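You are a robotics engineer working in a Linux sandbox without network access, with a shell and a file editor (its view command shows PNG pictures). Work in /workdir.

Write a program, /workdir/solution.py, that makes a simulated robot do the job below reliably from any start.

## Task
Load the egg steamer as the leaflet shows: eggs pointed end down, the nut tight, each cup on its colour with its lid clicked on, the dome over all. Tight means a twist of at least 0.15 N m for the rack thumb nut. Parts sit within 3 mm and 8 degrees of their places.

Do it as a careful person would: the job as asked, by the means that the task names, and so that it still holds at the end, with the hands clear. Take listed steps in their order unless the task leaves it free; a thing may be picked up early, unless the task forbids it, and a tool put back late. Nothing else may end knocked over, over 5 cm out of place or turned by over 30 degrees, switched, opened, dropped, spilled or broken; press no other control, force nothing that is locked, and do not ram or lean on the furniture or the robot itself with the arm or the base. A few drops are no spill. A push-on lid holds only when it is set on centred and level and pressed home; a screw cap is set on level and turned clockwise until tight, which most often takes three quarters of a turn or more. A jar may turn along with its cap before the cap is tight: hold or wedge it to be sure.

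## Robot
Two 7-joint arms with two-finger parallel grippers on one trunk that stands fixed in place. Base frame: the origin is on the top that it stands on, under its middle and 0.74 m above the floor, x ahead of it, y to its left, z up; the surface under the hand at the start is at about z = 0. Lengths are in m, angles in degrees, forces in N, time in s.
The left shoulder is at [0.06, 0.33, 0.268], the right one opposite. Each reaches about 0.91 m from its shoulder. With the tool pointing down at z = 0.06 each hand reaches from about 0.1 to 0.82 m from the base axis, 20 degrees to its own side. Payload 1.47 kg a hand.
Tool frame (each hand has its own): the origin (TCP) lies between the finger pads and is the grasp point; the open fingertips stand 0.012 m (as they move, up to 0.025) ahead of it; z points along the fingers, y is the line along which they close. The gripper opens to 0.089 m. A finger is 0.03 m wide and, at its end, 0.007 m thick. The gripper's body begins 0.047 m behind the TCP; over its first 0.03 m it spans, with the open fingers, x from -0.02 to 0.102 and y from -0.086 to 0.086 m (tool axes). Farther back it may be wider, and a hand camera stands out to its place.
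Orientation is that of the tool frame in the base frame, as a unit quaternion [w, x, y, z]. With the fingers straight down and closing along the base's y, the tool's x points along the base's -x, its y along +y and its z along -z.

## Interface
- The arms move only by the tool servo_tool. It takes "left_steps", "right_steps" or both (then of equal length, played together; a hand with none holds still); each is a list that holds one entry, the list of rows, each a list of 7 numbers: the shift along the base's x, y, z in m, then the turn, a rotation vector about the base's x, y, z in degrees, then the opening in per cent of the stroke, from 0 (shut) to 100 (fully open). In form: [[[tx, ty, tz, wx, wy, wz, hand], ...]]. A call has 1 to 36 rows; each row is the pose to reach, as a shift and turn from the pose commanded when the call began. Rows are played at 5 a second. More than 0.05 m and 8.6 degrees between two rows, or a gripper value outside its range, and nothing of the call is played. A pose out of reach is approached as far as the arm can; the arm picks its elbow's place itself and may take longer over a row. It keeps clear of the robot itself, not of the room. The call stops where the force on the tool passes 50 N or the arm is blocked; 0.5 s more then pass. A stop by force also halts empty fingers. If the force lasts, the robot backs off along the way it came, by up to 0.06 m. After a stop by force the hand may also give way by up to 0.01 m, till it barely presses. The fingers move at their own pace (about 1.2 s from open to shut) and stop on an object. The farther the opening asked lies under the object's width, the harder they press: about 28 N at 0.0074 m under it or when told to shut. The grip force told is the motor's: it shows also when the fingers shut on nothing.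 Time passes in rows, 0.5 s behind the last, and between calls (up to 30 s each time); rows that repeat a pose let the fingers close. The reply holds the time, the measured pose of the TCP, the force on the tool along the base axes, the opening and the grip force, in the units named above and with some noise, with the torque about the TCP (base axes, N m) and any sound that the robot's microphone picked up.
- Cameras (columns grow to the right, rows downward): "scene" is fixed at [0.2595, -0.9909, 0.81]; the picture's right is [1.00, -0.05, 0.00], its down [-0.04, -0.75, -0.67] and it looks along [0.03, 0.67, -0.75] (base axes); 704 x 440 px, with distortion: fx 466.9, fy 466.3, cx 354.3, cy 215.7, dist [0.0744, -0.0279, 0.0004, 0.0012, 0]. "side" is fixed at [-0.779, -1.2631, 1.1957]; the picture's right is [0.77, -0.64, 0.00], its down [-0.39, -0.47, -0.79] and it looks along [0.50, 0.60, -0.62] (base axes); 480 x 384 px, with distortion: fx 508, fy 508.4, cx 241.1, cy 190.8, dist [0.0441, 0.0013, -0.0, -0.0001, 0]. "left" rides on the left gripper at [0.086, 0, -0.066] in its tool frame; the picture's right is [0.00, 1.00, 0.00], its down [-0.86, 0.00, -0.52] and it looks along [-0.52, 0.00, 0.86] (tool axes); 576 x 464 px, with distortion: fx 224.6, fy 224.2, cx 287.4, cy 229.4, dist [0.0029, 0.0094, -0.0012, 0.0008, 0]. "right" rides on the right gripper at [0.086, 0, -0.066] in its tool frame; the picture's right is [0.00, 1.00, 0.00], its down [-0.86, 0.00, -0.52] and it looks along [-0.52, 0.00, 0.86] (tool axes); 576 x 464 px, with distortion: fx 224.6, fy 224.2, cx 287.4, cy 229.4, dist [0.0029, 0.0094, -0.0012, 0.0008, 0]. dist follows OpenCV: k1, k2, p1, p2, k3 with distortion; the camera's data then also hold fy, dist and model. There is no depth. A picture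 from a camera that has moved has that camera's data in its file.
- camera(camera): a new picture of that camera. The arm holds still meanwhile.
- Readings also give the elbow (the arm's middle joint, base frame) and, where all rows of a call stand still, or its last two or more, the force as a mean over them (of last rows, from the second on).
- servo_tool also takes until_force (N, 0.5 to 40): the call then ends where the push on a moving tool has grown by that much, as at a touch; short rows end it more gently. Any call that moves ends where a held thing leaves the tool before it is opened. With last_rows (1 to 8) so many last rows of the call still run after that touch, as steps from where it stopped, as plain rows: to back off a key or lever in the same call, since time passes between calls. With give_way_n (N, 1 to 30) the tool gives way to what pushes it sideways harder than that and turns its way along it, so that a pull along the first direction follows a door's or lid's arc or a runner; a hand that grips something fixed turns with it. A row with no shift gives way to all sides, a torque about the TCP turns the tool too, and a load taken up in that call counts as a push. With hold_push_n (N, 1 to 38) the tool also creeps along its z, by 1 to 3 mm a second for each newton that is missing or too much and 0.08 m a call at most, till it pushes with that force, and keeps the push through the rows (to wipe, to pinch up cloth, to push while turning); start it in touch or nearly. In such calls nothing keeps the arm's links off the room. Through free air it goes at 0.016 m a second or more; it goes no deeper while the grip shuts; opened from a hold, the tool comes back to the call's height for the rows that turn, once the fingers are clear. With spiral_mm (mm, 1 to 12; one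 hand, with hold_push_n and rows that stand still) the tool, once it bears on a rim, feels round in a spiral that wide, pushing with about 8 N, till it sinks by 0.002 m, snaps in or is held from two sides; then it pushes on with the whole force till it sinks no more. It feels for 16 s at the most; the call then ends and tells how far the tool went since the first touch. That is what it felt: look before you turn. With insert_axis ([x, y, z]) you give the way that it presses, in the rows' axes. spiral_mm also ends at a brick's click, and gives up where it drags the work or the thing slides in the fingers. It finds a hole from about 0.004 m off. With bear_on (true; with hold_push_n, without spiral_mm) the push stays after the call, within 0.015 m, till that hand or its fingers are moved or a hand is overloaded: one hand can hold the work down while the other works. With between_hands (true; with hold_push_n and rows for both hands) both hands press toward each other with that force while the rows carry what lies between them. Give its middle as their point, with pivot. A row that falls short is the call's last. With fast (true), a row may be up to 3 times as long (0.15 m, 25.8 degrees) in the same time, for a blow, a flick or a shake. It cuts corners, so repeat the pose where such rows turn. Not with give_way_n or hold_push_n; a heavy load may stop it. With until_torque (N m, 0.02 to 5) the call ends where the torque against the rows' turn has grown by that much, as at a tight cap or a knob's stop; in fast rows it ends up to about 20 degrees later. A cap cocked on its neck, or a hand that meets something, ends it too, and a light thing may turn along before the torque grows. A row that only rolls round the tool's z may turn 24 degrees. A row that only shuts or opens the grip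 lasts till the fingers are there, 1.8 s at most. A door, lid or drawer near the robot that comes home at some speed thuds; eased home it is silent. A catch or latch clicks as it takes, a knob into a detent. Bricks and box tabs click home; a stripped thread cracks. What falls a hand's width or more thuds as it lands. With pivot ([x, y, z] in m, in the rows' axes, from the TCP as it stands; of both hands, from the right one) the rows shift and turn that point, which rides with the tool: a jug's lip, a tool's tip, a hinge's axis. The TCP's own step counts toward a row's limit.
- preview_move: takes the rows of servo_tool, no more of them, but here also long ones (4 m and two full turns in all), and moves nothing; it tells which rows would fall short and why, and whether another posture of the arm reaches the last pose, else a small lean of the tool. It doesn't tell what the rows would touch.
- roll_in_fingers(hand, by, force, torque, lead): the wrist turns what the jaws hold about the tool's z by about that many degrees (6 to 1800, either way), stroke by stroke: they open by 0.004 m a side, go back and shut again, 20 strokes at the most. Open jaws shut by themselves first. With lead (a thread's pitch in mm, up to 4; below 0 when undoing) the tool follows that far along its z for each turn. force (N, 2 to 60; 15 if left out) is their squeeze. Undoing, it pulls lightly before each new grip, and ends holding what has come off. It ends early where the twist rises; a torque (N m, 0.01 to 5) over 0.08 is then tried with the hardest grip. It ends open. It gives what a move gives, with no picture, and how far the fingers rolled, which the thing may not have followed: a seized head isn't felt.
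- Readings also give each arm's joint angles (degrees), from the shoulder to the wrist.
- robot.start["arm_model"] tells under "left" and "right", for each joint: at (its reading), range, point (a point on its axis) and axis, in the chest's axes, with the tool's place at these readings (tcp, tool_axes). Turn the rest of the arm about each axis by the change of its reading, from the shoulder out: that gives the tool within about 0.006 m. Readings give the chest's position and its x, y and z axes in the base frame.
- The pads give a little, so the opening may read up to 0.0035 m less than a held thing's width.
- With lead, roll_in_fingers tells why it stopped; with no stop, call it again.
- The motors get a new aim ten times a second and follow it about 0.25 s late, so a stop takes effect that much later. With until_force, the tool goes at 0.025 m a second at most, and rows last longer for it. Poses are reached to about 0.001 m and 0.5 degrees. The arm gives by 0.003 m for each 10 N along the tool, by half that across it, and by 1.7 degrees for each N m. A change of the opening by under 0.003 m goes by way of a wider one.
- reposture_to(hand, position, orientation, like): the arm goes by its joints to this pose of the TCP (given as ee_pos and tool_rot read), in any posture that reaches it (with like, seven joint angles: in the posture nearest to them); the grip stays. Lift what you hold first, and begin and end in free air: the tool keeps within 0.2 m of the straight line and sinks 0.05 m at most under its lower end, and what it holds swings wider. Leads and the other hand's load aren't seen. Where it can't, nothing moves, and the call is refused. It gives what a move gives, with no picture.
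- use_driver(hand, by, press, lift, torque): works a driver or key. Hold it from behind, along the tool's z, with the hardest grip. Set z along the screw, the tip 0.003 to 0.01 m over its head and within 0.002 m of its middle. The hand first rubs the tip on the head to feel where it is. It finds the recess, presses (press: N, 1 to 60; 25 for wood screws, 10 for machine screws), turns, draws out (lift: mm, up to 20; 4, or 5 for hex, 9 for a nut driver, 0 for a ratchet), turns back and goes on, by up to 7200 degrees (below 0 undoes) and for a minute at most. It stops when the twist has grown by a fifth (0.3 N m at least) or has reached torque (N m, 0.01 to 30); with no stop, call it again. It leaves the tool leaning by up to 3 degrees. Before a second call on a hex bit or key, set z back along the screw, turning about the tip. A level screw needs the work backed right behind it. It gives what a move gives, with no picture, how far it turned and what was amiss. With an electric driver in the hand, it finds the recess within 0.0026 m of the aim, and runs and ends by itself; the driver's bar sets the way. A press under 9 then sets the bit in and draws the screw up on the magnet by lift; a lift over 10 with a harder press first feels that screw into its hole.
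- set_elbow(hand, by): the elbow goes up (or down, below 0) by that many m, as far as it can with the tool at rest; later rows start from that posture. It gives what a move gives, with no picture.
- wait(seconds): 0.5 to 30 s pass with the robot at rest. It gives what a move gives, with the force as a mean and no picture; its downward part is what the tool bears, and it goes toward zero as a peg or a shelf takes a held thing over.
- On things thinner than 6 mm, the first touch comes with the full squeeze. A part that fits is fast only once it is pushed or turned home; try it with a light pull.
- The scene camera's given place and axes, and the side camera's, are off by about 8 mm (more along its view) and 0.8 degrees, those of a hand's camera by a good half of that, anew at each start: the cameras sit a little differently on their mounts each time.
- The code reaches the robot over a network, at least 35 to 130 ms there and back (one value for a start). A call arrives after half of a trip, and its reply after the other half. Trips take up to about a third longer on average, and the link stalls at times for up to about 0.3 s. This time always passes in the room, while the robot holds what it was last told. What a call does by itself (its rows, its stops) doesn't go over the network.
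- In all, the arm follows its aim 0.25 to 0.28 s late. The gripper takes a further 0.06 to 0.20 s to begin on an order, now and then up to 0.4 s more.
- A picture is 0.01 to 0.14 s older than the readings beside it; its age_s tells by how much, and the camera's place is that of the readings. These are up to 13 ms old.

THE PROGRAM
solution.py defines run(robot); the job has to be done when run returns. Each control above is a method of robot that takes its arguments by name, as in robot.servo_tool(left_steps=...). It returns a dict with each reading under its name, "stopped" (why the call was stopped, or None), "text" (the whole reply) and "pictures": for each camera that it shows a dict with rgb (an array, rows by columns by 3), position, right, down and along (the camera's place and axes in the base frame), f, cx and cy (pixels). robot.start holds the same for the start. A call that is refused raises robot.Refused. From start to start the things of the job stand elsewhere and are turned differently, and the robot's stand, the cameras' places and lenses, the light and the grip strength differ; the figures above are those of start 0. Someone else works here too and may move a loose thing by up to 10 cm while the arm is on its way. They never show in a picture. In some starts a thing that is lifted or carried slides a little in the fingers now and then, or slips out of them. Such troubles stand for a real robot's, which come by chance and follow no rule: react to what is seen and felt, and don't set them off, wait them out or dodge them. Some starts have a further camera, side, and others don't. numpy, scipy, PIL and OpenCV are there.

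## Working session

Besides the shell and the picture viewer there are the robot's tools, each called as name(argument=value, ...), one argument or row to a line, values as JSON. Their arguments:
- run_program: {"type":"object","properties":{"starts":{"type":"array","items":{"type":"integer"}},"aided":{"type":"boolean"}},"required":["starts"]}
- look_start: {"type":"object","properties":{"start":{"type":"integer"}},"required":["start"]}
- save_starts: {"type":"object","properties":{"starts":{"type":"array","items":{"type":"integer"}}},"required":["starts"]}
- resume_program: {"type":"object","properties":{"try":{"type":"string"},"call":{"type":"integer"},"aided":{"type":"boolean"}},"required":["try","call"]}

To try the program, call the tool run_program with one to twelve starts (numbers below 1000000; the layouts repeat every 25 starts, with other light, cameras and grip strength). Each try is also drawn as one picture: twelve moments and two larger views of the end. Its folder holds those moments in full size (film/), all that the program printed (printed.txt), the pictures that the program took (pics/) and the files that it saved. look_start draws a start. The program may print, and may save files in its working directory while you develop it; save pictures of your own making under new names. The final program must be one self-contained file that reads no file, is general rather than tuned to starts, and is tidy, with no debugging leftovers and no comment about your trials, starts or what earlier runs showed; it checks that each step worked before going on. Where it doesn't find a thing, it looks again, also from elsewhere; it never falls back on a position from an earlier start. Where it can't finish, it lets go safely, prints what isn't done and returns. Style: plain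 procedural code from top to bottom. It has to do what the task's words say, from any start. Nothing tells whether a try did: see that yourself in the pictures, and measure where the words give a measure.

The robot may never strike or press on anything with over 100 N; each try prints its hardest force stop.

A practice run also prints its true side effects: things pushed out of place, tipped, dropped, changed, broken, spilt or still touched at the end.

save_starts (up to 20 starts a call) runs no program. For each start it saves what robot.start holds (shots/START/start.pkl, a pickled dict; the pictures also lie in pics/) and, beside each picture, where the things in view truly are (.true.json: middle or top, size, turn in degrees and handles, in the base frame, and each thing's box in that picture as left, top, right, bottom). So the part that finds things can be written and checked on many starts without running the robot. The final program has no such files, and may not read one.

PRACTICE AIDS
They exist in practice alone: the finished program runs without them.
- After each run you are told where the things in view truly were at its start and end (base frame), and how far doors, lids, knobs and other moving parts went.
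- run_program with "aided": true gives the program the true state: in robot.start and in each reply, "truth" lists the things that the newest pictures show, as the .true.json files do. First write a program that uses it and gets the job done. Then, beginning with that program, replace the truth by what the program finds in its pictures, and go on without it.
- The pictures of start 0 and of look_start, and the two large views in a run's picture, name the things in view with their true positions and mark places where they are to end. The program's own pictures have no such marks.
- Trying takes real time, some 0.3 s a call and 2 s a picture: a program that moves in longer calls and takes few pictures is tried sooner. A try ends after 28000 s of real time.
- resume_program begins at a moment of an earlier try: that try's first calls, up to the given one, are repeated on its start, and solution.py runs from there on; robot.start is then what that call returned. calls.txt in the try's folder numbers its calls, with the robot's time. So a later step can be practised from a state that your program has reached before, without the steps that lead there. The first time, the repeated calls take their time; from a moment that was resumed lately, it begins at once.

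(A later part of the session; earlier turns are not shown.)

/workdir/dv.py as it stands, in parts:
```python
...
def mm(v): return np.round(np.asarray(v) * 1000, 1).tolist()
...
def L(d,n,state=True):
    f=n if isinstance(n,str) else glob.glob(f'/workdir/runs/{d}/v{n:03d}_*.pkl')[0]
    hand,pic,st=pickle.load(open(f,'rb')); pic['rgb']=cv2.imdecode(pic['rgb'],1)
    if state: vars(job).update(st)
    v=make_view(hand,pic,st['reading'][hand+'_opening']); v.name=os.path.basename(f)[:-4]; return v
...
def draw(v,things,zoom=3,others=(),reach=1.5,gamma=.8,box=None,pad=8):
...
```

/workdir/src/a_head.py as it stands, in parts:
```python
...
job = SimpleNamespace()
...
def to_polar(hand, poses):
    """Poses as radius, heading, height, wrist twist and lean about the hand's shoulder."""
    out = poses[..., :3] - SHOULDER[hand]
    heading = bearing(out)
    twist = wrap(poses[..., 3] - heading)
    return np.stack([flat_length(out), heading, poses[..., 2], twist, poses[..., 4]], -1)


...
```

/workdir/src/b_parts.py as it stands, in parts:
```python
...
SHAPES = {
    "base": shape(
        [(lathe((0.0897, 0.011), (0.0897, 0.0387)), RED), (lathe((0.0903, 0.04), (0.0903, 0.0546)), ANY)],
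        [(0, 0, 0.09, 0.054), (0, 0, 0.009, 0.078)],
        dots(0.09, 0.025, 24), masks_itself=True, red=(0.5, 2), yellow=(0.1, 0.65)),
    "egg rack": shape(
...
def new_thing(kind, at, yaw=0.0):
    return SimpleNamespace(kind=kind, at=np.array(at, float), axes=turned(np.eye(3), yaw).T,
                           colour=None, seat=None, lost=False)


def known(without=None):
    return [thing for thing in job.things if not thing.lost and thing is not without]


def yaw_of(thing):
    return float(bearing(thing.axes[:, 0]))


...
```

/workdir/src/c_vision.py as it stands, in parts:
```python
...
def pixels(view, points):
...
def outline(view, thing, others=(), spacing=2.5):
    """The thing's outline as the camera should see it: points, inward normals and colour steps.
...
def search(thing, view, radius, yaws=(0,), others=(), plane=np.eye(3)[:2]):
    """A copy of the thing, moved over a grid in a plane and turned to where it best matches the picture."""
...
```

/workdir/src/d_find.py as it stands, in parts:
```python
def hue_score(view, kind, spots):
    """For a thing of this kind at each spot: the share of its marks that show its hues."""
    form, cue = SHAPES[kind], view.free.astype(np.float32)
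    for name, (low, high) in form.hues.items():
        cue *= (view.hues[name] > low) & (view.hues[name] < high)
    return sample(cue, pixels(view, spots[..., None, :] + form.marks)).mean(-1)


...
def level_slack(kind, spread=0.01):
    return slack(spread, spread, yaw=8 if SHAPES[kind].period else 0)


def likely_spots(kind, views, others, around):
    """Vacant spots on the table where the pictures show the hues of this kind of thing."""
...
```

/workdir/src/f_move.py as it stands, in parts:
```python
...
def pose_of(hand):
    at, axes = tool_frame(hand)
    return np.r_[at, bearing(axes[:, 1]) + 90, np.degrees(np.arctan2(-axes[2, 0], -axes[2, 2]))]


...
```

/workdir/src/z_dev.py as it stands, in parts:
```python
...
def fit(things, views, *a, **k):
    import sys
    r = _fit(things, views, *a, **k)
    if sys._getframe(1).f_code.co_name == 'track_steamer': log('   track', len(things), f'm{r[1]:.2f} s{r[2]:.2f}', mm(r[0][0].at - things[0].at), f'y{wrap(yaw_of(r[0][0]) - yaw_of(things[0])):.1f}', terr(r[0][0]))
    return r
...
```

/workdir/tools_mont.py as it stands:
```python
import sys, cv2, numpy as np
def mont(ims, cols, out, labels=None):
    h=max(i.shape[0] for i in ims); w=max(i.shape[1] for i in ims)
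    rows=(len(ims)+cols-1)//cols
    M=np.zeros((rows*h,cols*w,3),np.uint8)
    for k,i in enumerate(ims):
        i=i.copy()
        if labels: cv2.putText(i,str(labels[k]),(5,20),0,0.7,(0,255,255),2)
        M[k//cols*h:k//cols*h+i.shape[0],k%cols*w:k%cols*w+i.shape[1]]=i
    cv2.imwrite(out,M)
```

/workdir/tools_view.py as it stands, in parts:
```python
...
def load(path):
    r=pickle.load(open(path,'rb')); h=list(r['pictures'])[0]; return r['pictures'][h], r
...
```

```bash
cd /workdir && grep -v elbow runs/015_start10/log.txt | cut -c1-200 | awk '/PLAN post/,0' | head -70; python3 - <<'E'
from dv import *
d='015_start10'
v=L(d,16)
print([(t.kind,mm(t.at)) for t in job.things if not t.lost])
L(d,45)
T=[t for t in job.things if t.kind=='post'][0]; print(T.at, yaw_of(T))
L(d,16)
ims=[]
for n in range(16):
    v=L(d,n,state=False)
    uv=pixels(v,T.at+np.array([0,0,.04]))
    if 20<uv[0]<556 and 20<uv[1]<400:
        im=draw(v,[T],others=known(),box=280,pad=30); cv2.putText(im,f"{n} {hue_score(v,'post',T.at):.2f}",(2,14),0,.5,(0,255,0),1); ims.append(im)
cv2.imwrite('/tmp/a.png',mont(ims,5))
E
```

```text
621 PLAN post right lean 0 w 0.019 take 0 leave 180 cost 0.4 [272.1, 260.0, 0.0] call 261
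628 look 69 pick_up right call 263
628    sight post m0.75 s1.00 d [-1.1, 0.2, 0.0] terr[-0.1, 0.2, 0.0] tilt0 yaw-0.1
635 look 70 pick_up right call 268
635    sight post m0.75 s0.89 d [-0.2, -0.6, 0.0] terr[-0.3, -0.4, 0.0] tilt0 yaw-0.1
636    fingers 0.0 0.0188 21.8
647 look 71 set_down right call 274
647    held post m0.66 d [0.1, 0.6, 1.9] tilt0.3 terr[0.5, 0.2, 1.5] tilt0 yaw-0.4
647    track 8 m0.87 s1.00 [-0.3, -0.1, 0.0] y0.0 terr[0.0, 0.2, 0.0] tilt0 yaw0.2
656    servo_tool right [0.3598, -0.1628, 0.1121] [0.4, -0.6, 0.7] TOUCH []
658    servo_tool right [0.3601, -0.163, 0.1122] [2.4, 1.9, -0.3] TOUCH []
675    servo_tool right [0.3594, -0.1633, 0.1119] [-2.3, 1.2, 10.1]  ['the right tool went since the first touch: [-0.0008, -0.0004, 0.0]']
675    insert post True [-1.5, -0.6, 2.0] 
677    fingers 0.027 0.0271 0.1
680 look 72 check_seated right call 284
680    sight post m0.75 s1.00 d [-1.9, -1.9, 0.0] terr[0.0, 0.0, 0.0] tilt0 yaw-0.2
700 look 73 look_at left call 290
700    seated post [-1.4, -1.7, 0.0] terr[0.5, 0.2, 0.0] tilt0 yaw0.6
700 PLAN cup rack left lean 5 w 0.019 take 180 leave 0 cost 1.1 [407.3, 325.2, 0.0] call 290
710 look 74 pick_up left call 294
710    sight cup rack m0.54 s0.91 d [-0.8, -0.9, 0.0] terr[0.6, -0.7, 0.0] tilt0 yaw-89.8
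717 look 75 pick_up left call 299
717    sight cup rack m0.58 s0.79 d [0.0, -0.1, 0.0] terr[0.6, -0.8, 0.0] tilt0 yaw-89.8
719    fingers 0.0 0.0262 22.3
720    fingers 0.027 0.0272 0.1
720 !! pick_up Trouble the fingers did not close on it
722 PLAN cup rack left lean 10 w 0.019 take 180 leave 0 cost 1.3 [406.6, 324.2, 0.0] call 302
724 look 76 pick_up left call 304
724    sight cup rack m0.58 s0.96 d [-0.1, -0.2, 0.0] terr[0.5, 0.0, 0.0] tilt0 yaw-89.7
731 look 77 pick_up left call 309
731    sight cup rack m0.56 s0.79 d [-0.2, -0.8, 0.0] terr[0.3, -0.8, 0.0] tilt0 yaw-89.8
733    fingers 0.0 0.026 22.4
734    fingers 0.027 0.0268 0.0
734 !! pick_up Trouble the fingers did not close on it
736 PLAN cup rack left lean -10 w 0.026 take 90 leave 90 cost 1.4 [406.3, 323.2, 0.0] call 312
741 look 78 pick_up left call 314
741    sight cup rack m0.64 s0.90 d [0.8, 0.8, 0.0] terr[1.1, -0.0, 0.0] tilt0 yaw-89.7
748 look 79 pick_up left call 318
748    sight cup rack m0.60 s0.75 d [-0.1, -0.1, 0.0] terr[1.1, -0.2, 0.0] tilt0 yaw-89.7
750    fingers 0.006999999999999999 0.0191 21.5
751    fingers 0.034 0.0343 0.0
751 !! pick_up Trouble the fingers did not close on it
753 PLAN cup rack left lean -5 w 0.026 take 90 leave 90 cost 1.5 [407.1, 323.8, 0.0] call 321
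755 look 80 pick_up left call 323
755    sight cup rack m0.62 s0.91 d [0.8, -0.1, 0.0] terr[0.9, -0.2, 0.0] tilt0 yaw89.5
763 look 81 pick_up left call 329
763    sight cup rack m0.68 s0.76 d [-0.0, -0.1, 0.0] terr[0.8, -0.4, 0.0] tilt0 yaw89.5
764    fingers 0.006999999999999999 0.0187 22.3
765    fingers 0.034 0.0342 0.0
765 !! pick_up Trouble the fingers did not close on it
767 PLAN cup rack left lean 0 w 0.019 take 180 leave 0 cost 1.5 [407.8, 323.6, 0.0] call 332
774 look 82 pick_up left call 335
774    sight cup rack m0.54 s0.91 d [1.1, -0.5, 0.0] terr[1.0, -0.9, 0.0] tilt0 yaw-89.8
781 look 83 pick_up left call 340
781    sight cup rack m0.54 s0.77 d [-0.5, -0.4, 0.0] terr[0.4, -0.3, 0.0] tilt0 yaw-89.9
782    fingers 0.0 0.026 22.6
784    fingers 0.027 0.0268 0.0
784 !! pick_up Trouble the fingers did not close on it
786 PLAN cup rack left lean -15 w 0.026 take 90 leave 90 cost 1.6 [408.4, 322.7, 0.0] call 343
794 look 84 pick_up left call 347
794    sight cup rack m0.64 s0.89 d [0.5, -0.1, 0.0] terr[0.9, -0.4, 0.0] tilt0 yaw-90.0
801 look 85 pick_up left call 353
801    sight cup rack m0.62 s0.74 d [0.1, 0.2, 0.0] terr[1.0, -0.2, 0.0] tilt0 yaw-89.9
803    fingers 0.006999999999999999 0.0188 21.6
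804    fingers 0.034 0.0344 0.0
804 !! pick_up Trouble the fingers did not close on it
812 end
[('egg rack', [384.0, 84.4, 0.0]), ('base', [360.8, -162.8, 0.0]), ('cup rack', [407.3, 325.2, 0.0]), ('dome', [488.5, -385.9, 0.0]), ('cup', [198.0, -352.3, 0.0]), ('cup', [171.5, -239.8, 0.0]), ('cup', [341.0, -415.5, 0.0]), ('cup', [345.0, -318.5, 0.0]), ('egg', [196.6, -61.7, 0.0]), ('egg', [194.7, 54.4, 0.0]), ('egg', [195.5, -3.6, 0.0]), ('egg', [138.5, -62.0, 0.0]), ('egg', [138.0, -4.0, 0.0]), ('egg', [137.3, 53.9, 0.0]), ('nut', [219.7, 275.8, 0.0]), ('lid', [381.3, -602.6, 0.0]), ('lid', [323.8, -499.2, 0.0]), ('lid', [203.6, -590.6, 0.0]), ('lid', [167.4, -479.0, 0.0])]
[0.2721 0.26   0.    ] 74.11972808487849Traceback (most recent call last):
  File "<stdin>", line 14, in <module>
TypeError: mont() missing 1 required positional argument: 'out'
```

View /tmp/a.png

```text
The path /tmp/a.png does not exist. Please provide a valid path.
```

```bash
cd /workdir && cat tools_mont.py; python3 - <<'E'
from dv import *
d='015_start10'
L(d,69)
T=[t for t in job.things if t.kind=='post'][0]; print(T.at, yaw_of(T))
L(d,16)
ims=[]
for n in range(16):
    v=L(d,n,state=False)
    uv=pixels(v,T.at+np.array([0,0,.04]))
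    if 20<uv[0]<556 and 20<uv[1]<400:
        im=draw(v,[T],others=known(),box=280,pad=30); 
        (g,),m,s=fit([T],[v],level_slack('post'),known())
        cv2.putText(im,f"{n} h{hue_score(v,'post',T.at):.2f} m{m:.2f} s{s:.2f}",(2,14),0,.5,(0,255,0),1); ims.append(im)
mont(ims,5,'/tmp/a.png')
E
```

```text
import sys, cv2, numpy as np
def mont(ims, cols, out, labels=None):
    h=max(i.shape[0] for i in ims); w=max(i.shape[1] for i in ims)
    rows=(len(ims)+cols-1)//cols
    M=np.zeros((rows*h,cols*w,3),np.uint8)
    for k,i in enumerate(ims):
        i=i.copy()
        if labels: cv2.putText(i,str(labels[k]),(5,20),0,0.7,(0,255,255),2)
        M[k//cols*h:k//cols*h+i.shape[0],k%cols*w:k%cols*w+i.shape[1]]=i
    cv2.imwrite(out,M)
[0.2721 0.26   0.    ] 74.11972808487849
```

View /tmp/a.png

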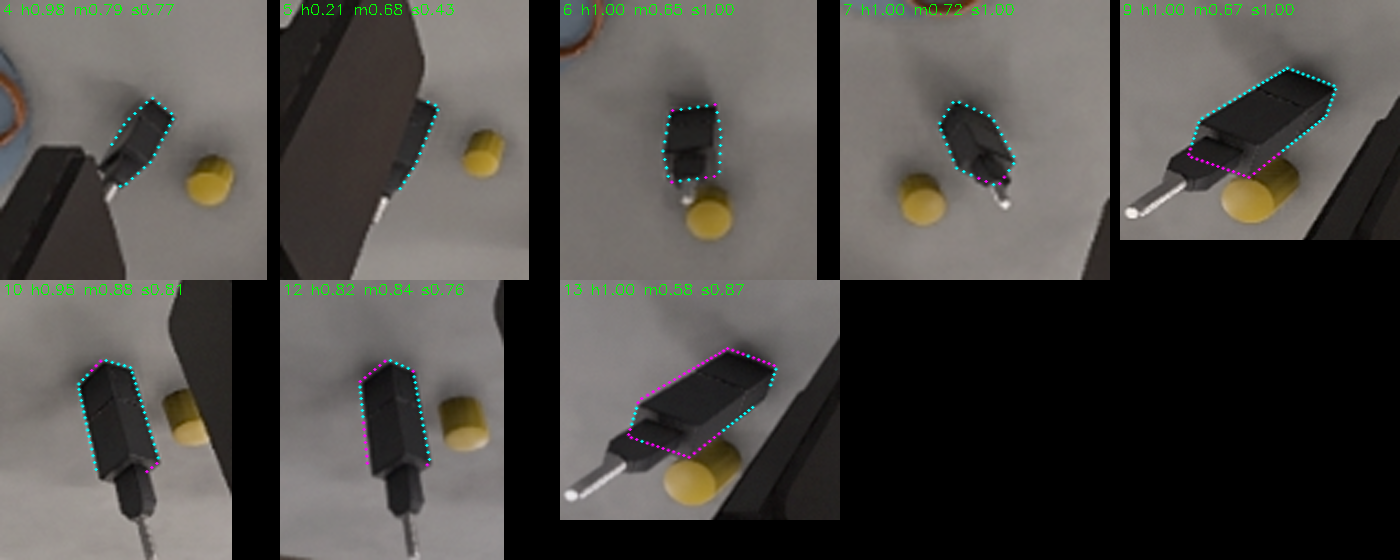

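```bash
cd /workdir && python3 - <<'E'
from dv import *
d='015_start10'
L(d,16)
V=[L(d,n,state=False) for n in range(16)]
oth=[t for t in known() if t.kind not in ('nut','lid')]
S=likely_spots('post',V,oth,None); print(S[:8], len(S))
kind='post'; form=SHAPES[kind]; yaws=np.arange(0,180,12)
for spot in S[:3]:
    shares = np.array([outline(view, new_thing(kind, spot), oth, spacing=8).share for view in V])
    merits = shares * [hue_score(view, kind, spot) / np.linalg.norm(spot - view.eye) for view in V]
    print(spot, np.argsort(-merits)[:3], merits.round(1))
    seeing = [view for view, share in zip(V, shares) if share > 0.2]
    for k in np.argsort(-merits)[:3]:
        view=V[k]
        guess = search(new_thing(kind, spot), view, 0.007 + 0.2 * form.radius, yaws, oth)
        (g,), match, share = fit([guess], [view], level_slack(kind), oth)
        (g2,), m2, _ = fit([g], seeing, level_slack(kind), oth)
        print('  ',k,mm(guess.at),round(yaw_of(guess)),mm(g.at),round(yaw_of(g)),round(match,2),share,mm(g2.at),round(yaw_of(g2)),round(m2,2))
E
```

```text
[[ 0.275  0.255  0.   ]
 [ 0.22   0.06   0.   ]
 [ 0.22   0.005  0.   ]
 [ 0.225 -0.055  0.   ]
 [ 0.22  -0.03   0.   ]
 [ 0.13  -0.335  0.   ]
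 [ 0.165 -0.035  0.   ]
 [ 0.165  0.02   0.   ]] 49
[0.275 0.255 0.   ] [ 9 13  6] [0.  0.  0.  0.  1.7 0.1 2.4 2.2 0.  3.1 2.3 1.7 2.1 2.6 0.  1.1]
   9 [273.1, 264.3, 0.0] 144 [272.0, 265.0, 0.0] 144 0.55 1.0 [273.3, 263.2, 0.0] 143 0.26
   13 [271.2, 264.4, 0.0] 144 [271.6, 264.6, 0.0] 142 0.45 1.0 [273.3, 262.8, 0.0] 141 0.27
   6 [275.0, 259.9, 0.0] 108 [276.5, 259.9, 0.0] 108 0.24 1.0 [275.3, 260.3, 0.0] 109 0.26
[0.22 0.06 0.  ] [10 12 14] [0.2 0.6 0.  0.  0.8 0.3 0.7 0.6 1.  0.7 1.  0.  1.  0.7 1.  0.2]
   10 [210.4, 60.0, 0.0] 168 [211.0, 58.3, 0.0] 167 0.28 0.45121951219512196 [211.0, 56.9, 0.0] 168 0.33
   12 [211.8, 58.4, 0.0] 168 [210.5, 57.6, 0.0] 168 0.43 0.4305555555555556 [211.1, 56.6, 0.0] 169 0.32
   14 [216.7, 61.6, 0.0] 36 [215.5, 60.1, 0.0] 40 0.2 0.7763157894736842 [217.2, 58.3, 0.0] 40 0.23
[0.22  0.005 0.   ] [ 4  1 10] [0.4 0.9 0.  0.  1.1 0.6 0.6 0.5 0.2 0.4 0.8 0.  0.7 0.5 0.7 0. ]
   4 [222.2, -1.7, 0.0] 72 [219.3, -4.6, 0.0] 71 0.38 0.6923076923076923 [218.3, -3.6, 0.0] 68 0.22
   1 [214.6, -3.1, 0.0] 156 [213.5, -3.4, 0.0] 157 0.41 0.45714285714285713 [211.8, -4.3, 0.0] 160 0.21
   10 [215.4, -2.7, 0.0] 96 [216.2, -2.8, 0.0] 90 0.42 0.4732142857142857 [215.8, -2.5, 0.0] 90 0.34
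```

```bash
cd /workdir && cat > solution.py <<'E'
import numpy as np
def run(robot):
    o=100*0.0358/0.089
    def go(rows,**k):
        r=robot.servo_tool(right_steps=[[[0,0,z,0,0,0,o] for z in rows]],**k)
        print(r['clock'],r['right_ee_pos'],r['right_opening'],r['right_gripper_force'],r['stopped'],[l for l in r['text'].split('\n') if 'heard' in l])
        return r
    go([0])
    go(np.linspace(0.004,0.025,7).tolist(),until_force=20)
    s=np.linspace(0,1,8)[1:]; go((0.14*s*s*(3-2*s)).tolist())
    go([0]*10)
E
```

```text
(no output)
```

resume_program(
  try="015_start3",
  call=91,
  aided=true,
)

```text
start 3: the program ran to its end; ended at 243 s after 4 calls; force stops 0; side effects: es egg3 is still touched; picture: runs/016_start3/film.png
truly, at the start (base frame, m): egg steamer base middle [0.228, -0.247, 0.039], turned -90.0 degrees; egg rack middle [0.345, -0.026, 0.01], turned -84.0 degrees; brown egg middle [0.133, 0.063, 0.032], turned -94.0 degrees; brown egg middle [0.129, 0.005, 0.032], turned -94.0 degrees; brown egg middle [0.125, -0.052, 0.032], turned -94.0 degrees; brown egg middle [0.191, 0.059, 0.032], turned -94.0 degrees; brown egg middle [0.187, 0.001, 0.032], turned -94.0 degrees; brown egg middle [0.183, -0.057, 0.032], turned -94.0 degrees; tier post middle [0.066, 0.096, 0.041], turned -76.0 degrees; cup rack middle [0.342, 0.214, 0.01], turned -81.0 degrees; green egg bite cup middle [0.17, -0.424, 0.015], turned -102.0 degrees; orange egg bite cup middle [0.063, -0.427, 0.015], turned -120.0 degrees; green egg bite cup middle [0.25, -0.405, 0.015], turned -100.0 degrees; orange egg bite cup middle [0.162, -0.517, 0.015], turned -113.0 degrees; steamer dome middle [0.391, -0.478, 0.075], turned -79.0 degrees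; rack thumb nut middle [0.044, 0.207, 0.009], turned -90.0 degrees
truly, at the end (base frame, m): egg steamer base middle [0.225, -0.248, 0.039], turned -90.0 degrees; egg rack middle [0.224, -0.248, 0.05], turned -91.0 degrees; brown egg middle [0.128, 0.062, 0.032], turned -94.0 degrees; brown egg middle [0.126, 0.004, 0.032], turned -93.0 degrees; brown egg middle [0.123, -0.053, 0.032], turned -93.0 degrees; brown egg middle [0.186, 0.06, 0.188], turned -93.0 degrees; brown egg middle [0.184, 0.002, 0.032], turned -93.0 degrees; brown egg middle [0.181, -0.056, 0.032], turned -93.0 degrees; tier post middle [0.066, 0.096, 0.041], turned -76.0 degrees; cup rack middle [0.342, 0.214, 0.01], turned -81.0 degrees; green egg bite cup middle [0.17, -0.424, 0.015], turned -102.0 degrees; orange egg bite cup middle [0.063, -0.427, 0.015], turned -120.0 degrees; green egg bite cup middle [0.25, -0.405, 0.015], turned -100.0 degrees; orange egg bite cup middle [0.162, -0.517, 0.015], turned -113.0 degrees; steamer dome middle [0.391, -0.478, 0.075], turned -79.0 degrees; rack thumb nut middle [0.044, 0.207, 0.009], turned -90.0 degrees
235.8 [0.1829, 0.0565, 0.048] 0.0407 14.0 None []
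237.8 [0.1815, 0.0571, 0.0745] 0.0407 13.7 None []
240.3 [0.1823, 0.0574, 0.2134] 0.0407 13.6 None []
242.9 [0.1823, 0.0574, 0.2134] 0.0407 13.3 None []
```

```bash
cd /workdir && sed -i 's/0.0358/0.0384/' solution.py
```

```text
(no output)
```

resume_program(
  try="015_start3",
  call=91,
  aided=true,
)

```text
start 3: the program ran to its end; ended at 242 s after 4 calls; force stops 0; side effects: es egg3 is still touched; picture: runs/017_start3/film.png
truly, at the start (base frame, m): egg steamer base middle [0.228, -0.247, 0.039], turned -90.0 degrees; egg rack middle [0.345, -0.026, 0.01], turned -84.0 degrees; brown egg middle [0.133, 0.063, 0.032], turned -94.0 degrees; brown egg middle [0.129, 0.005, 0.032], turned -94.0 degrees; brown egg middle [0.125, -0.052, 0.032], turned -94.0 degrees; brown egg middle [0.191, 0.059, 0.032], turned -94.0 degrees; brown egg middle [0.187, 0.001, 0.032], turned -94.0 degrees; brown egg middle [0.183, -0.057, 0.032], turned -94.0 degrees; tier post middle [0.066, 0.096, 0.041], turned -76.0 degrees; cup rack middle [0.342, 0.214, 0.01], turned -81.0 degrees; green egg bite cup middle [0.17, -0.424, 0.015], turned -102.0 degrees; orange egg bite cup middle [0.063, -0.427, 0.015], turned -120.0 degrees; green egg bite cup middle [0.25, -0.405, 0.015], turned -100.0 degrees; orange egg bite cup middle [0.162, -0.517, 0.015], turned -113.0 degrees; steamer dome middle [0.391, -0.478, 0.075], turned -79.0 degrees; rack thumb nut middle [0.044, 0.207, 0.009], turned -90.0 degrees
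truly, at the end (base frame, m): egg steamer base middle [0.225, -0.248, 0.039], turned -90.0 degrees; egg rack middle [0.224, -0.248, 0.05], turned -91.0 degrees; brown egg middle [0.128, 0.062, 0.032], turned -94.0 degrees; brown egg middle [0.126, 0.004, 0.032], turned -93.0 degrees; brown egg middle [0.123, -0.053, 0.032], turned -93.0 degrees; brown egg middle [0.187, 0.061, 0.197], turned -93.0 degrees; brown egg middle [0.184, 0.002, 0.032], turned -93.0 degrees; brown egg middle [0.181, -0.056, 0.032], turned -93.0 degrees; tier post middle [0.066, 0.096, 0.041], turned -76.0 degrees; cup rack middle [0.342, 0.214, 0.01], turned -81.0 degrees; green egg bite cup middle [0.17, -0.424, 0.015], turned -102.0 degrees; orange egg bite cup middle [0.063, -0.427, 0.015], turned -120.0 degrees; green egg bite cup middle [0.25, -0.405, 0.015], turned -100.0 degrees; orange egg bite cup middle [0.162, -0.517, 0.015], turned -113.0 degrees; steamer dome middle [0.391, -0.478, 0.075], turned -79.0 degrees; rack thumb nut middle [0.044, 0.207, 0.009], turned -90.0 degrees
235.1 [0.183, 0.0567, 0.0482] 0.0409 6.6 None []
237.1 [0.1818, 0.0568, 0.0736] 0.0409 6.1 None []
239.1 [0.1826, 0.0572, 0.2133] 0.0409 6.8 None []
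241.7 [0.1827, 0.0573, 0.2132] 0.0409 7.1 None []
```

```bash
cd /workdir && for s in 0 10; do echo == $s; grep elbow runs/015_start$s/log.txt | cut -c1-200 | awk 'NR%2==1' | head -14; grep -c elbow runs/015_start$s/log.txt; done; grep -n 'roll_in' runs/015_start0/log.txt | cut -c1-420 | head -4; python3 - <<'E'
import pickle
s=pickle.load(open('/workdir/shots/0/start.pkl','rb'))
print([j['range'] for j in s['arm_model']['right']['joints']] if 'joints' in s['arm_model']['right'] else s['arm_model']['right'])
E
```

```text
== 0
29    elbow right ([-0.0716, -0.2289, 0.5149], [-45.2, -42.9, -25.9, 140.0, -20.6, 71.1, 18.7]) [0.0057, -0.2029, 0.5314] [-69.2, -38.1, -8.5, 140.8, -6.2, 67.5, 5.3]
162    elbow right ([0.0555, -0.583, 0.4255], [-95.7, 67.2, 156.1, 167.5, -31.9, 82.6, -64.4]) [-0.0005, -0.5611, 0.4446] [-107.7, 63.6, 165.8, 168.5, -23.3, 77.4, -73.3]
225    elbow right ([0.0026, -0.5001, 0.5047], [-119.5, 44.4, 138.8, 150.4, -26.7, 72.8, 38.9]) [-0.0451, -0.3794, 0.5386] [-158.1, 33.2, 172.4, 151.7, -3.6, 66.1, 17.1]
308    elbow right ([0.0924, -0.457, 0.5353], [-93.9, 30.5, 127.0, 142.8, -29.2, 64.7, -13.3]) [0.0645, -0.4124, 0.55] [-110.0, 23.2, 141.1, 143.6, -19.5, 60.7, -21.4]
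382    elbow right ([0.0149, -0.506, 0.5039], [-112.8, 46.4, 148.4, 154.7, -20.0, 72.4, 45.9]) [-0.0262, -0.4623, 0.5231] [-128.7, 41.5, 162.1, 155.3, -9.6, 69.4, 35.8]
448    elbow right ([-0.0575, -0.445, 0.5162], [-154.7, 33.8, 99.6, 103.1, -33.4, 84.2, 25.7]) [0.0232, -0.3977, 0.5562] [-162.1, 11.9, 93.6, 104.9, -12.3, 76.0, 9.8]
12
== 10
36    elbow left ([-0.0809, 0.3934, 0.5223], [32.1, -40.5, 21.0, 139.7, 16.2, 69.9, -14.8]) [-0.0552, 0.4196, 0.5294] [42.8, -38.7, 13.0, 140.3, 9.9, 68.2, -9.1]
164    elbow right ([-0.0582, -0.4612, 0.5083], [-143.4, 43.9, 141.2, 134.6, -17.9, 76.8, -51.5]) [-0.0604, -0.3782, 0.5379] [-167.2, 35.0, 157.5, 135.2, -3.6, 73.7, -65.6]
173    elbow right ([-0.1413, -0.4541, 0.4504], [-157.9, 58.7, 131.8, 132.9, -33.5, 85.5, -36.1]) [-0.1183, -0.377, 0.5043] [-175.2, 45.5, 139.1, 134.2, -20.1, 77.6, -49.6]
182    elbow right ([-0.1076, -0.5048, 0.4431], [-145.4, 56.6, 109.0, 100.0, -53.3, 99.9, 38.9]) [0.0499, -0.3918, 0.5587] [-157.5, 5.5, 85.6, 104.2, -5.9, 75.6, 4.7]
232    elbow right ([0.0868, -0.0644, 0.4], [-88.0, -70.2, 49.1, 131.6, 42.5, 94.6, 26.7]) [-0.0458, -0.2875, 0.5428] [-17.0, -32.7, 10.7, 135.5, -3.9, 73.5, 73.1]
265    elbow left ([-0.0616, 0.4174, 0.5256], [25.7, -39.0, -31.9, 135.1, -11.2, 74.8, -58.4]) [-0.061, 0.3693, 0.538] [9.8, -34.3, -20.3, 135.4, -2.4, 73.6, -67.0]
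358    elbow right ([-0.1175, -0.3914, 0.503], [26.0, -47.4, 26.0, 161.4, 10.5, 61.4, -105.3]) [-0.0666, -0.4369, 0.5162] [43.0, -43.5, 9.6, 161.6, -3.5, 60.6, -93.1]
13
188:654    roll_in_fingers left [0.3206, -0.2085, 0.1623] [0.3, -0.1, -0.4]  ['fingers rolled: 1080.0', 'strokes: 7']
189:716    roll_in_fingers left [0.3214, -0.2085, 0.161] [0.4, 0.0, 0.2]  ['fingers rolled: 900.0', 'strokes: 6']
190:760    roll_in_fingers left [0.3211, -0.2078, 0.1626] [0.9, 0.3, -0.4]  ['fingers rolled: 208.0', 'strokes: 5', 'stopped: the twist at the wrist rose to the torque asked for']
197:784    roll_in_fingers left [0.3206, -0.2126, 0.1628] [0.6, 0.0, -0.1]  ['fingers rolled: 11.0', 'strokes: 2', 'stopped: the twist at the wrist rose to the torque asked for']
{'at': [-46.88, -34.61, 26.74, 130.39, 14.97, 81.55, 153.39], 'range': [[-175.0, 175.0], [-116.0, 118.0], [-175.0, 175.0], [-3.0, 181.0], [-175.0, 175.0], [-95.0, 178.0], [-175.0, 175.0]], 'point': [[0.06, -0.33, 0.0], [0.06, -0.33, 0.0], [-0.0537, -0.2085, 0.2412], [-0.0101, -0.2205, 0.2678], [0.3116, -0.3593, 0.2915], [0.3116, -0.3593, 0.2915], [0.3795, -0.3934, 0.1945]], 'axis': [[0.0, 0.0, 1.0], [0.73, 0.6835, 0.0], [-0.3882, 0.4146, 0.8231], [0.3987, 0.8807, -0.2556], [0.8844, -0.443, -0.147], [0.4479, 0.8941, 0.0], [-0.0001, 0.0, -1.0]], 'slides': [False, False, False, False, False, False, False], 'tcp': [0.3795, -0.3933, 0.0447], 'tool_axes': [[-1.0, 0.0, 0.0001], [0.0, 1.0, 0.0], [-0.0001, 0.0, -1.0]]}
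```

```bash
cd /workdir && python3 - <<'E'
from dv import *
for d in ('015_start0','015_start10'):
    print(d)
    for f in sorted(glob.glob(f'/workdir/runs/{d}/v*.pkl'))[::3]:
        hand,pic,st=pickle.load(open(f,'rb')); R=st['reading']; vars(job).update(st)
        print(os.path.basename(f)[:12],hand[0],np.round(R[hand+'_joint angles']).astype(int).tolist(),'el z',round(R[hand+'_elbow'][2],2),'pol',np.round(to_polar(hand,pose_of(hand)),2).tolist())
E
```

```text
015_start0
v000_survey. r [-6, -38, -3, 141, -2, 67, 2] el z 0.53 pol [0.33, -9.9, 0.3, -0.24, -9.91]
v003_survey. r [-69, -38, -8, 141, -6, 68, 5] el z 0.53 pol [0.33, -80.14, 0.3, 0.41, -9.62]
v006_survey. l [14, -39, 8, 141, 6, 68, -6] el z 0.53 pol [0.33, -25.05, 0.3, 0.12, -10.13]
v009_measure l [3, -9, 42, 144, -19, 32, 67] el z 0.56 pol [0.43, -40.38, 0.14, 47.15, -19.86]
v012_measure r [-106, -16, 150, 117, 11, 50, 115] el z 0.54 pol [0.51, 45.47, 0.12, -122.65, -0.12]
v015_measure r [-100, -17, 148, 117, 12, 50, -131] el z 0.54 pol [0.51, 49.77, 0.12, 122.66, -0.21]
v018_pick_up r [-95, -31, 144, 117, 20, 40, -84] el z 0.49 pol [0.51, 48.7, 0.03, 72.69, 5.32]
v021_pick_up r [-89, -5, 156, 129, 5, 51, 21] el z 0.56 pol [0.43, 67.64, 0.12, -25.66, 5.04]
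v024_check_s r [-137, 32, 150, 156, -16, 59, 28] el z 0.54 pol [0.28, 14.34, 0.15, -14.57, 5.04]
v027_set_dow r [-130, 23, 150, 146, -12, 60, 22] el z 0.56 pol [0.33, 18.39, 0.17, -12.54, 4.82]
v030_pick_up r [-73, -2, 146, 148, 6, 35, 25] el z 0.56 pol [0.36, 73.04, 0.05, -30.79, 5.13]
v033_pick_up r [-86, 5, 151, 139, -3, 50, 2] el z 0.56 pol [0.38, 64.85, 0.12, 0.99, 5.18]
v036_check_s r [-116, 29, 150, 150, -13, 61, 39] el z 0.55 pol [0.3, 34.47, 0.17, -28.74, 5.05]
v039_set_dow r [-124, 41, 157, 158, -13, 65, 38] el z 0.52 pol [0.25, 33.29, 0.17, -27.21, 5.05]
v042_pick_up r [-74, 5, 143, 154, -4, 40, 6] el z 0.57 pol [0.3, 70.09, 0.05, -3.95, 9.61]
v045_pick_up l [8, -42, 18, 168, 28, 80, 21] el z 0.52 pol [0.16, -52.7, 0.12, 66.1, 29.74]
v048_check_s l [50, 29, 31, 95, -49, 67, -70] el z 0.5 pol [0.6, -64.79, 0.17, -105.56, 29.75]
v051_set_dow l [44, 27, 30, 90, -25, 66, -89] el z 0.51 pol [0.6, -64.51, 0.2, -105.5, 10.0]
v054_pick_up l [26, -17, 20, 171, 10, 41, -6] el z 0.56 pol [0.2, -42.56, 0.03, 0.87, 14.87]
v057_upright l [39, 30, 33, 84, -17, 71, 10] el z 0.5 pol [0.6, -64.31, 0.21, -0.37, 0.03]
v060_tighten l [48, 28, 22, 83, -11, 71, 6] el z 0.5 pol [0.6, -64.34, 0.21, -0.18, 0.16]
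v063_upright l [47, 28, 22, 83, -11, 70, 7] el z 0.51 pol [0.6, -64.26, 0.21, 0.24, -0.0]
v066_tighten l [47, 28, 23, 84, -11, 70, 7] el z 0.5 pol [0.6, -64.3, 0.21, 0.03, -0.16]
015_start10
v000_survey. r [-16, -38, 4, 141, 3, 67, -3] el z 0.53 pol [0.33, -10.07, 0.3, 0.04, -9.8]
v003_survey. r [-55, -40, -19, 140, -15, 69, 14] el z 0.53 pol [0.33, -79.95, 0.3, -0.14, -9.83]
v006_survey. l [23, -38, 1, 141, 1, 67, -1] el z 0.53 pol [0.33, -24.47, 0.3, -0.45, -9.88]
v009_measure l [13, -18, 32, 152, -12, 32, 63] el z 0.56 pol [0.39, -39.06, 0.14, 46.89, -19.63]
v012_measure r [-97, -19, 145, 115, 14, 50, 113] el z 0.53 pol [0.51, 50.21, 0.12, -122.81, -0.16]
v015_measure r [-97, -18, 150, 116, 12, 50, -131] el z 0.53 pol [0.51, 54.47, 0.12, 123.01, 0.0]
v018_survey. r [-175, 46, 139, 134, -20, 78, -50] el z 0.5 pol [0.33, -44.88, 0.3, 69.95, -10.16]
v021_survey. l [48, -9, 30, 115, -5, 70, 74] el z 0.56 pol [0.45, -75.11, 0.3, 70.07, -10.09]
v024_survey. r [-17, -33, 11, 136, -4, 74, 73] el z 0.54 pol [0.33, -10.02, 0.3, -69.87, -10.03]
v027_survey. r [-53, -33, -16, 134, -19, 77, 88] el z 0.54 pol [0.33, -80.09, 0.3, -69.78, -9.74]
v030_survey. l [46, -34, -22, 135, -3, 73, -67] el z 0.54 pol [0.33, -25.27, 0.3, -69.97, -10.29]
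v033_survey. r [14, -38, 8, 140, 6, 68, -5] el z 0.53 pol [0.33, 25.11, 0.3, -0.53, -9.97]
v036_survey. l [35, -40, 19, 140, 15, 69, -14] el z 0.52 pol [0.33, -60.11, 0.3, 0.13, -10.07]
v039_survey. l [-4, -38, -4, 141, -3, 67, 4] el z 0.53 pol [0.33, 9.73, 0.3, 0.54, -9.81]
v042_pick_up r [39, 30, 15, 111, -16, 44, -39] el z 0.5 pol [0.53, 51.96, 0.03, 51.86, 5.07]
v045_pick_up r [31, -17, 30, 149, 12, 56, 4] el z 0.56 pol [0.31, 62.62, 0.12, -14.37, 9.86]
v048_check_s r [9, -14, 9, 143, 6, 60, 14] el z 0.57 pol [0.33, 20.46, 0.15, -20.36, 10.1]
v051_set_dow r [11, -9, 11, 135, 3, 58, 14] el z 0.57 pol [0.38, 23.32, 0.17, -17.23, 4.83]
v054_pick_up r [42, 10, 30, 139, -16, 35, -53] el z 0.55 pol [0.41, 70.74, 0.05, 67.47, 4.96]
v057_pick_up r [44, -3, 38, 138, -2, 48, -49] el z 0.56 pol [0.4, 79.48, 0.12, 52.31, 5.12]
v060_check_s r [12, -14, 23, 139, 9, 58, 23] el z 0.57 pol [0.37, 37.25, 0.17, -31.17, 4.59]
v063_set_dow r [14, -24, 20, 147, 12, 60, 20] el z 0.56 pol [0.32, 36.58, 0.17, -30.48, 5.41]
v066_pick_up r [37, -2, 40, 152, 2, 35, -2] el z 0.56 pol [0.34, 76.7, 0.05, 0.87, 5.06]
v069_pick_up r [43, 43, 39, 82, -28, 65, 12] el z 0.46 pol [0.63, 70.3, 0.13, 4.01, -0.0]
v072_check_s r [0, -23, 29, 147, 13, 54, -81] el z 0.56 pol [0.34, 29.14, 0.17, 70.68, 0.59]
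v075_pick_up l [3, 2, -2, 150, -2, 33, -10] el z 0.56 pol [0.35, -0.99, 0.04, -11.77, 4.96]
v078_pick_up l [10, -11, -16, 148, 9, 45, -114] el z 0.57 pol [0.35, 0.54, 0.11, -103.33, -9.87]
v081_pick_up l [12, 1, -13, 153, 10, 28, -113] el z 0.56 pol [0.35, -0.79, 0.04, -102.05, -4.65]
v084_pick_up l [15, -9, -23, 146, 14, 48, -121] el z 0.56 pol [0.35, 1.2, 0.12, -104.28, -14.78]
```

View /workdir/runs/015_start6/film.png

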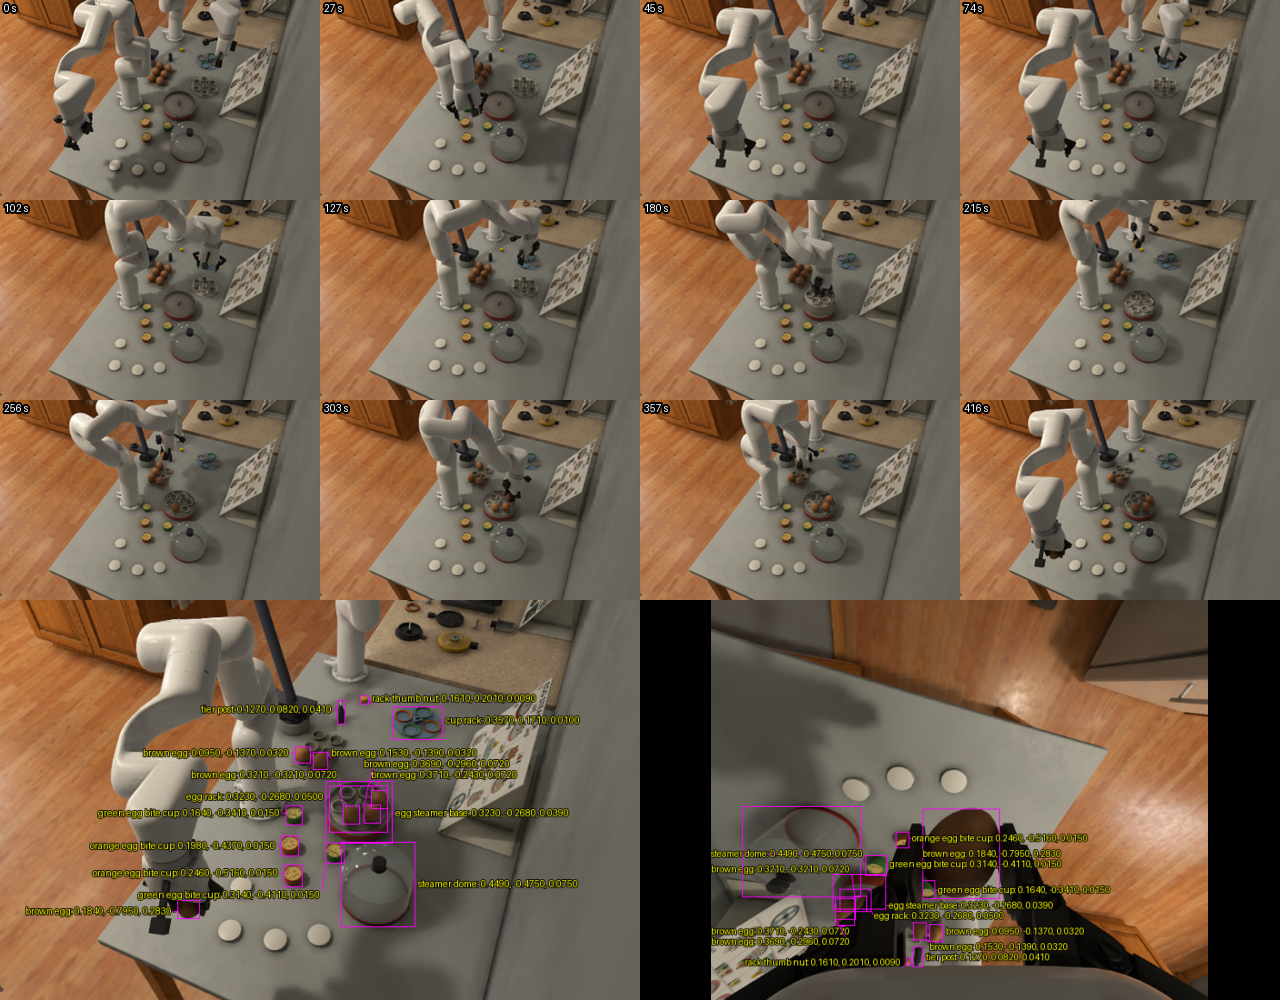

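```bash
cd /workdir && grep -v elbow runs/015_start6/log.txt | cut -c1-200 | awk '/PLAN egg right|PLAN egg left/,0' | head -40
```

```text
197 PLAN egg right lean 10 w 0.0424 take 42 leave 0 cost 0.3 [158.8, -25.7, 0.0] call 79
203 look 21 pick_up right call 81
203    sight egg m0.92 s1.00 d [-0.3, 0.2, 0.0] terr[0.5, 0.6, -0.7] tilt0
208 look 22 pick_up right call 84
208    sight egg m0.57 s0.85 d [-0.0, -0.6, 0.0] terr[0.4, 0.0, -0.7] tilt0
210    fingers 0.038400000000000004 0.0406 6.1
221 look 23 set_down right call 90
221    held egg m0.92 d [0.9, -0.1, 0.2] tilt0.9 terr[0.4, -0.5, -0.1] tilt1
221    track 2 m0.91 s0.88 [0.3, -0.1, 0.0] y0.1 terr[1.1, 0.5, 0.0] tilt0 yaw0.5
230    servo_tool right [0.3239, -0.3202, 0.0897] [0.0, 0.2, -0.1] TOUCH []
230    insert egg True [-0.2, 0.3, 0.1] 
231    fingers 0.0504 0.0504 0.0
235 look 24 check_seated right call 98
235    sight egg m0.87 s0.84 d [-0.8, -0.1, 0.0] terr[-0.1, 0.3, -0.7] tilt0
235    seated egg [-0.8, -0.1, 0.0] terr[-0.1, 0.3, -0.7] tilt0
235 PLAN egg right lean 5 w 0.0424 take 42 leave 0 cost 0.4 [156.5, -83.6, 0.0] call 98
243 look 25 pick_up right call 103
243    sight egg m0.91 s1.00 d [-0.0, -0.2, 0.0] terr[0.5, 0.3, -0.7] tilt0
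249 look 26 pick_up right call 106
249    sight egg m0.79 s0.83 d [-0.5, -0.3, 0.0] terr[-0.0, -0.1, -0.7] tilt0
251    fingers 0.038400000000000004 0.0411 5.3
260 look 27 set_down right call 112
260    held egg m0.71 d [-0.4, -0.0, -0.9] tilt0.3 terr[-1.0, 0.6, -1.3] tilt1
260    track 3 m0.92 s0.59 [-0.1, -0.2, 0.0] y-0.0 terr[1.0, 0.3, 0.0] tilt0 yaw0.4
267    servo_tool right [0.3717, -0.2953, 0.0906] [0.0, 0.9, -1.6] TOUCH []
267    insert egg True [0.5, 0.2, 0.5] 
268    fingers 0.0504 0.0504 0.1
273 look 28 check_seated right call 117
273    sight egg m0.92 s0.96 d [0.6, -0.5, 0.0] terr[-0.2, -0.0, -0.7] tilt0
273    seated egg [0.6, -0.5, 0.0] terr[-0.2, -0.0, -0.7] tilt0
273 PLAN egg right lean 5 w 0.0424 take 96 leave 54 cost 0.3 [99.1, -81.2, 0.0] call 117
280 look 29 pick_up right call 119
280    sight egg m0.91 s1.00 d [-0.7, 0.0, 0.0] terr[0.4, -0.1, -0.7] tilt0
288 look 30 pick_up right call 125
288    sight egg m0.78 s0.65 d [0.3, -0.8, 0.0] terr[0.7, -0.9, -0.7] tilt0
290    fingers 0.038400000000000004 0.042 7.4
298 look 31 set_down right call 130
298    held egg m0.60 d [-0.3, -0.1, -0.9] tilt1.0 terr[-1.1, -0.8, -1.2] tilt0
298    track 4 m0.89 s0.58 [-0.2, -0.4, 0.0] y0.2 terr[0.8, -0.0, 0.0] tilt0 yaw-0.4
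307    servo_tool right [0.3729, -0.2393, 0.0915] [-0.6, -0.2, -1.1] TOUCH []
```

```bash
cd /workdir && grep -v elbow runs/015_start6/log.txt | cut -c1-200 | awk '$1>=307' | head -40; cat runs/015_start6/calls.txt | sed -n 138,152p | tr '\n' ';'
```

```text
307    servo_tool right [0.3729, -0.2393, 0.0915] [-0.6, -0.2, -1.1] TOUCH []
307    insert egg True [0.6, 1.0, 1.1] 
308    fingers 0.0504 0.0497 0.0
313 look 32 check_seated right call 137
313    sight egg m0.92 s0.97 d [0.1, 0.9, 0.0] terr[0.6, 0.3, -0.7] tilt0
313    seated egg [0.1, 0.9, 0.0] terr[0.6, 0.3, -0.7] tilt0
313 PLAN egg right lean 10 w 0.0424 take 24 leave 0 cost 0.4 [101.2, -23.3, 0.0] call 137
318 look 33 pick_up right call 139
318    sight egg m0.92 s1.00 d [-0.3, 0.0, 0.0] terr[0.9, -0.2, -0.7] tilt0
326 look 34 pick_up right call 145
326    sight egg m0.77 s0.79 d [-0.0, -0.0, 0.0] terr[0.8, -0.3, -0.7] tilt0
328    fingers 0.038400000000000004 0.0421 7.4
333    servo_tool right [0.1028, -0.0239, 0.1952] [-0.2, 0.3, -0.4]  ['stopped in row 6 (right hand): the held thing left the tool; the commanded pose is now the measured one']
333 !! play Trouble it slipped out of the fingers
338 look 35 look_at right call 151
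345 look 36 look_at right call 154
345 restock True []
345 PLAN egg right lean 5 w 0.0424 take 24 leave 0 cost 0.5 [95.2, -18.5, 0.0] call 154
349 look 37 pick_up right call 156
349    sight egg m0.43 s1.00 d [0.1, 1.1, 0.0] terr[-1.8, 3.6, 10.3] tilt31
355 look 38 pick_up right call 159
355    sight egg m0.50 s0.82 d [-0.2, -0.2, 0.0] terr[-2.0, 3.4, 10.3] tilt31
356    fingers 0.038400000000000004 0.0452 19.2
365 look 39 set_down right call 164
365    held egg m0.36 d [-7.2, 0.0, -5.8] tilt0.2 terr[-6.5, 1.2, 4.3] tilt30
365    track 5 m0.85 s1.00 [0.0, 0.2, 0.0] y0.1 terr[0.8, 0.2, 0.0] tilt0 yaw-0.3
372    servo_tool right [0.3328, -0.2147, 0.1024] [0.2, 0.2, -0.6] TOUCH []
374    servo_tool right [0.3335, -0.2153, 0.1026] [-0.3, -0.5, 0.4] TOUCH []
374    insert egg False [0.4, -0.5, 7.2] 
380 look 40 set_down right call 171
380    held egg m0.39 d [0.8, 0.1, 0.5] tilt0.3 terr[-6.1, 1.4, 5.3] tilt30
380    track 5 m0.81 s1.00 [0.1, -0.1, 0.0] y-0.4 terr[0.9, 0.1, 0.0] tilt0 yaw0.4
387    servo_tool right [0.3323, -0.2143, 0.1017] [0.0, 0.5, 0.2] TOUCH []
388    servo_tool right [0.3323, -0.2143, 0.1016] [-1.2, 0.1, -0.5] TOUCH []
388    insert egg False [-0.3, 0.7, 6.7] 
394 look 41 set_down right call 178
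394    held egg m0.44 d [-0.5, 0.1, 0.0] tilt0.3 terr[-6.3, 1.5, 4.8] tilt30
394    track 5 m0.82 s1.00 [0.1, -0.2, 0.0] y-0.2 terr[1.0, -0.2, 0.0] tilt0 yaw0.2
402    servo_tool right [0.3326, -0.215, 0.1019] [-1.0, 0.1, 1.4] TOUCH []
403    servo_tool right [0.3327, -0.2149, 0.1018] [-0.9, 0.3, 1.3] TOUCH []
138 317.7 s servo_tool;139 317.8 s camera;140 321.3 s servo_tool;141 323.3 s servo_tool;142 324.1 s servo_tool;143 324.9 s servo_tool;144 325.6 s servo_tool;145 325.7 s camera;146 327.6 s servo_tool;147 329.5 s servo_tool;148 332.6 s servo_tool;149 334.6 s servo_tool;150 338.2 s servo_tool;151 338.3 s camera;152 343.9 s servo_tool;
```

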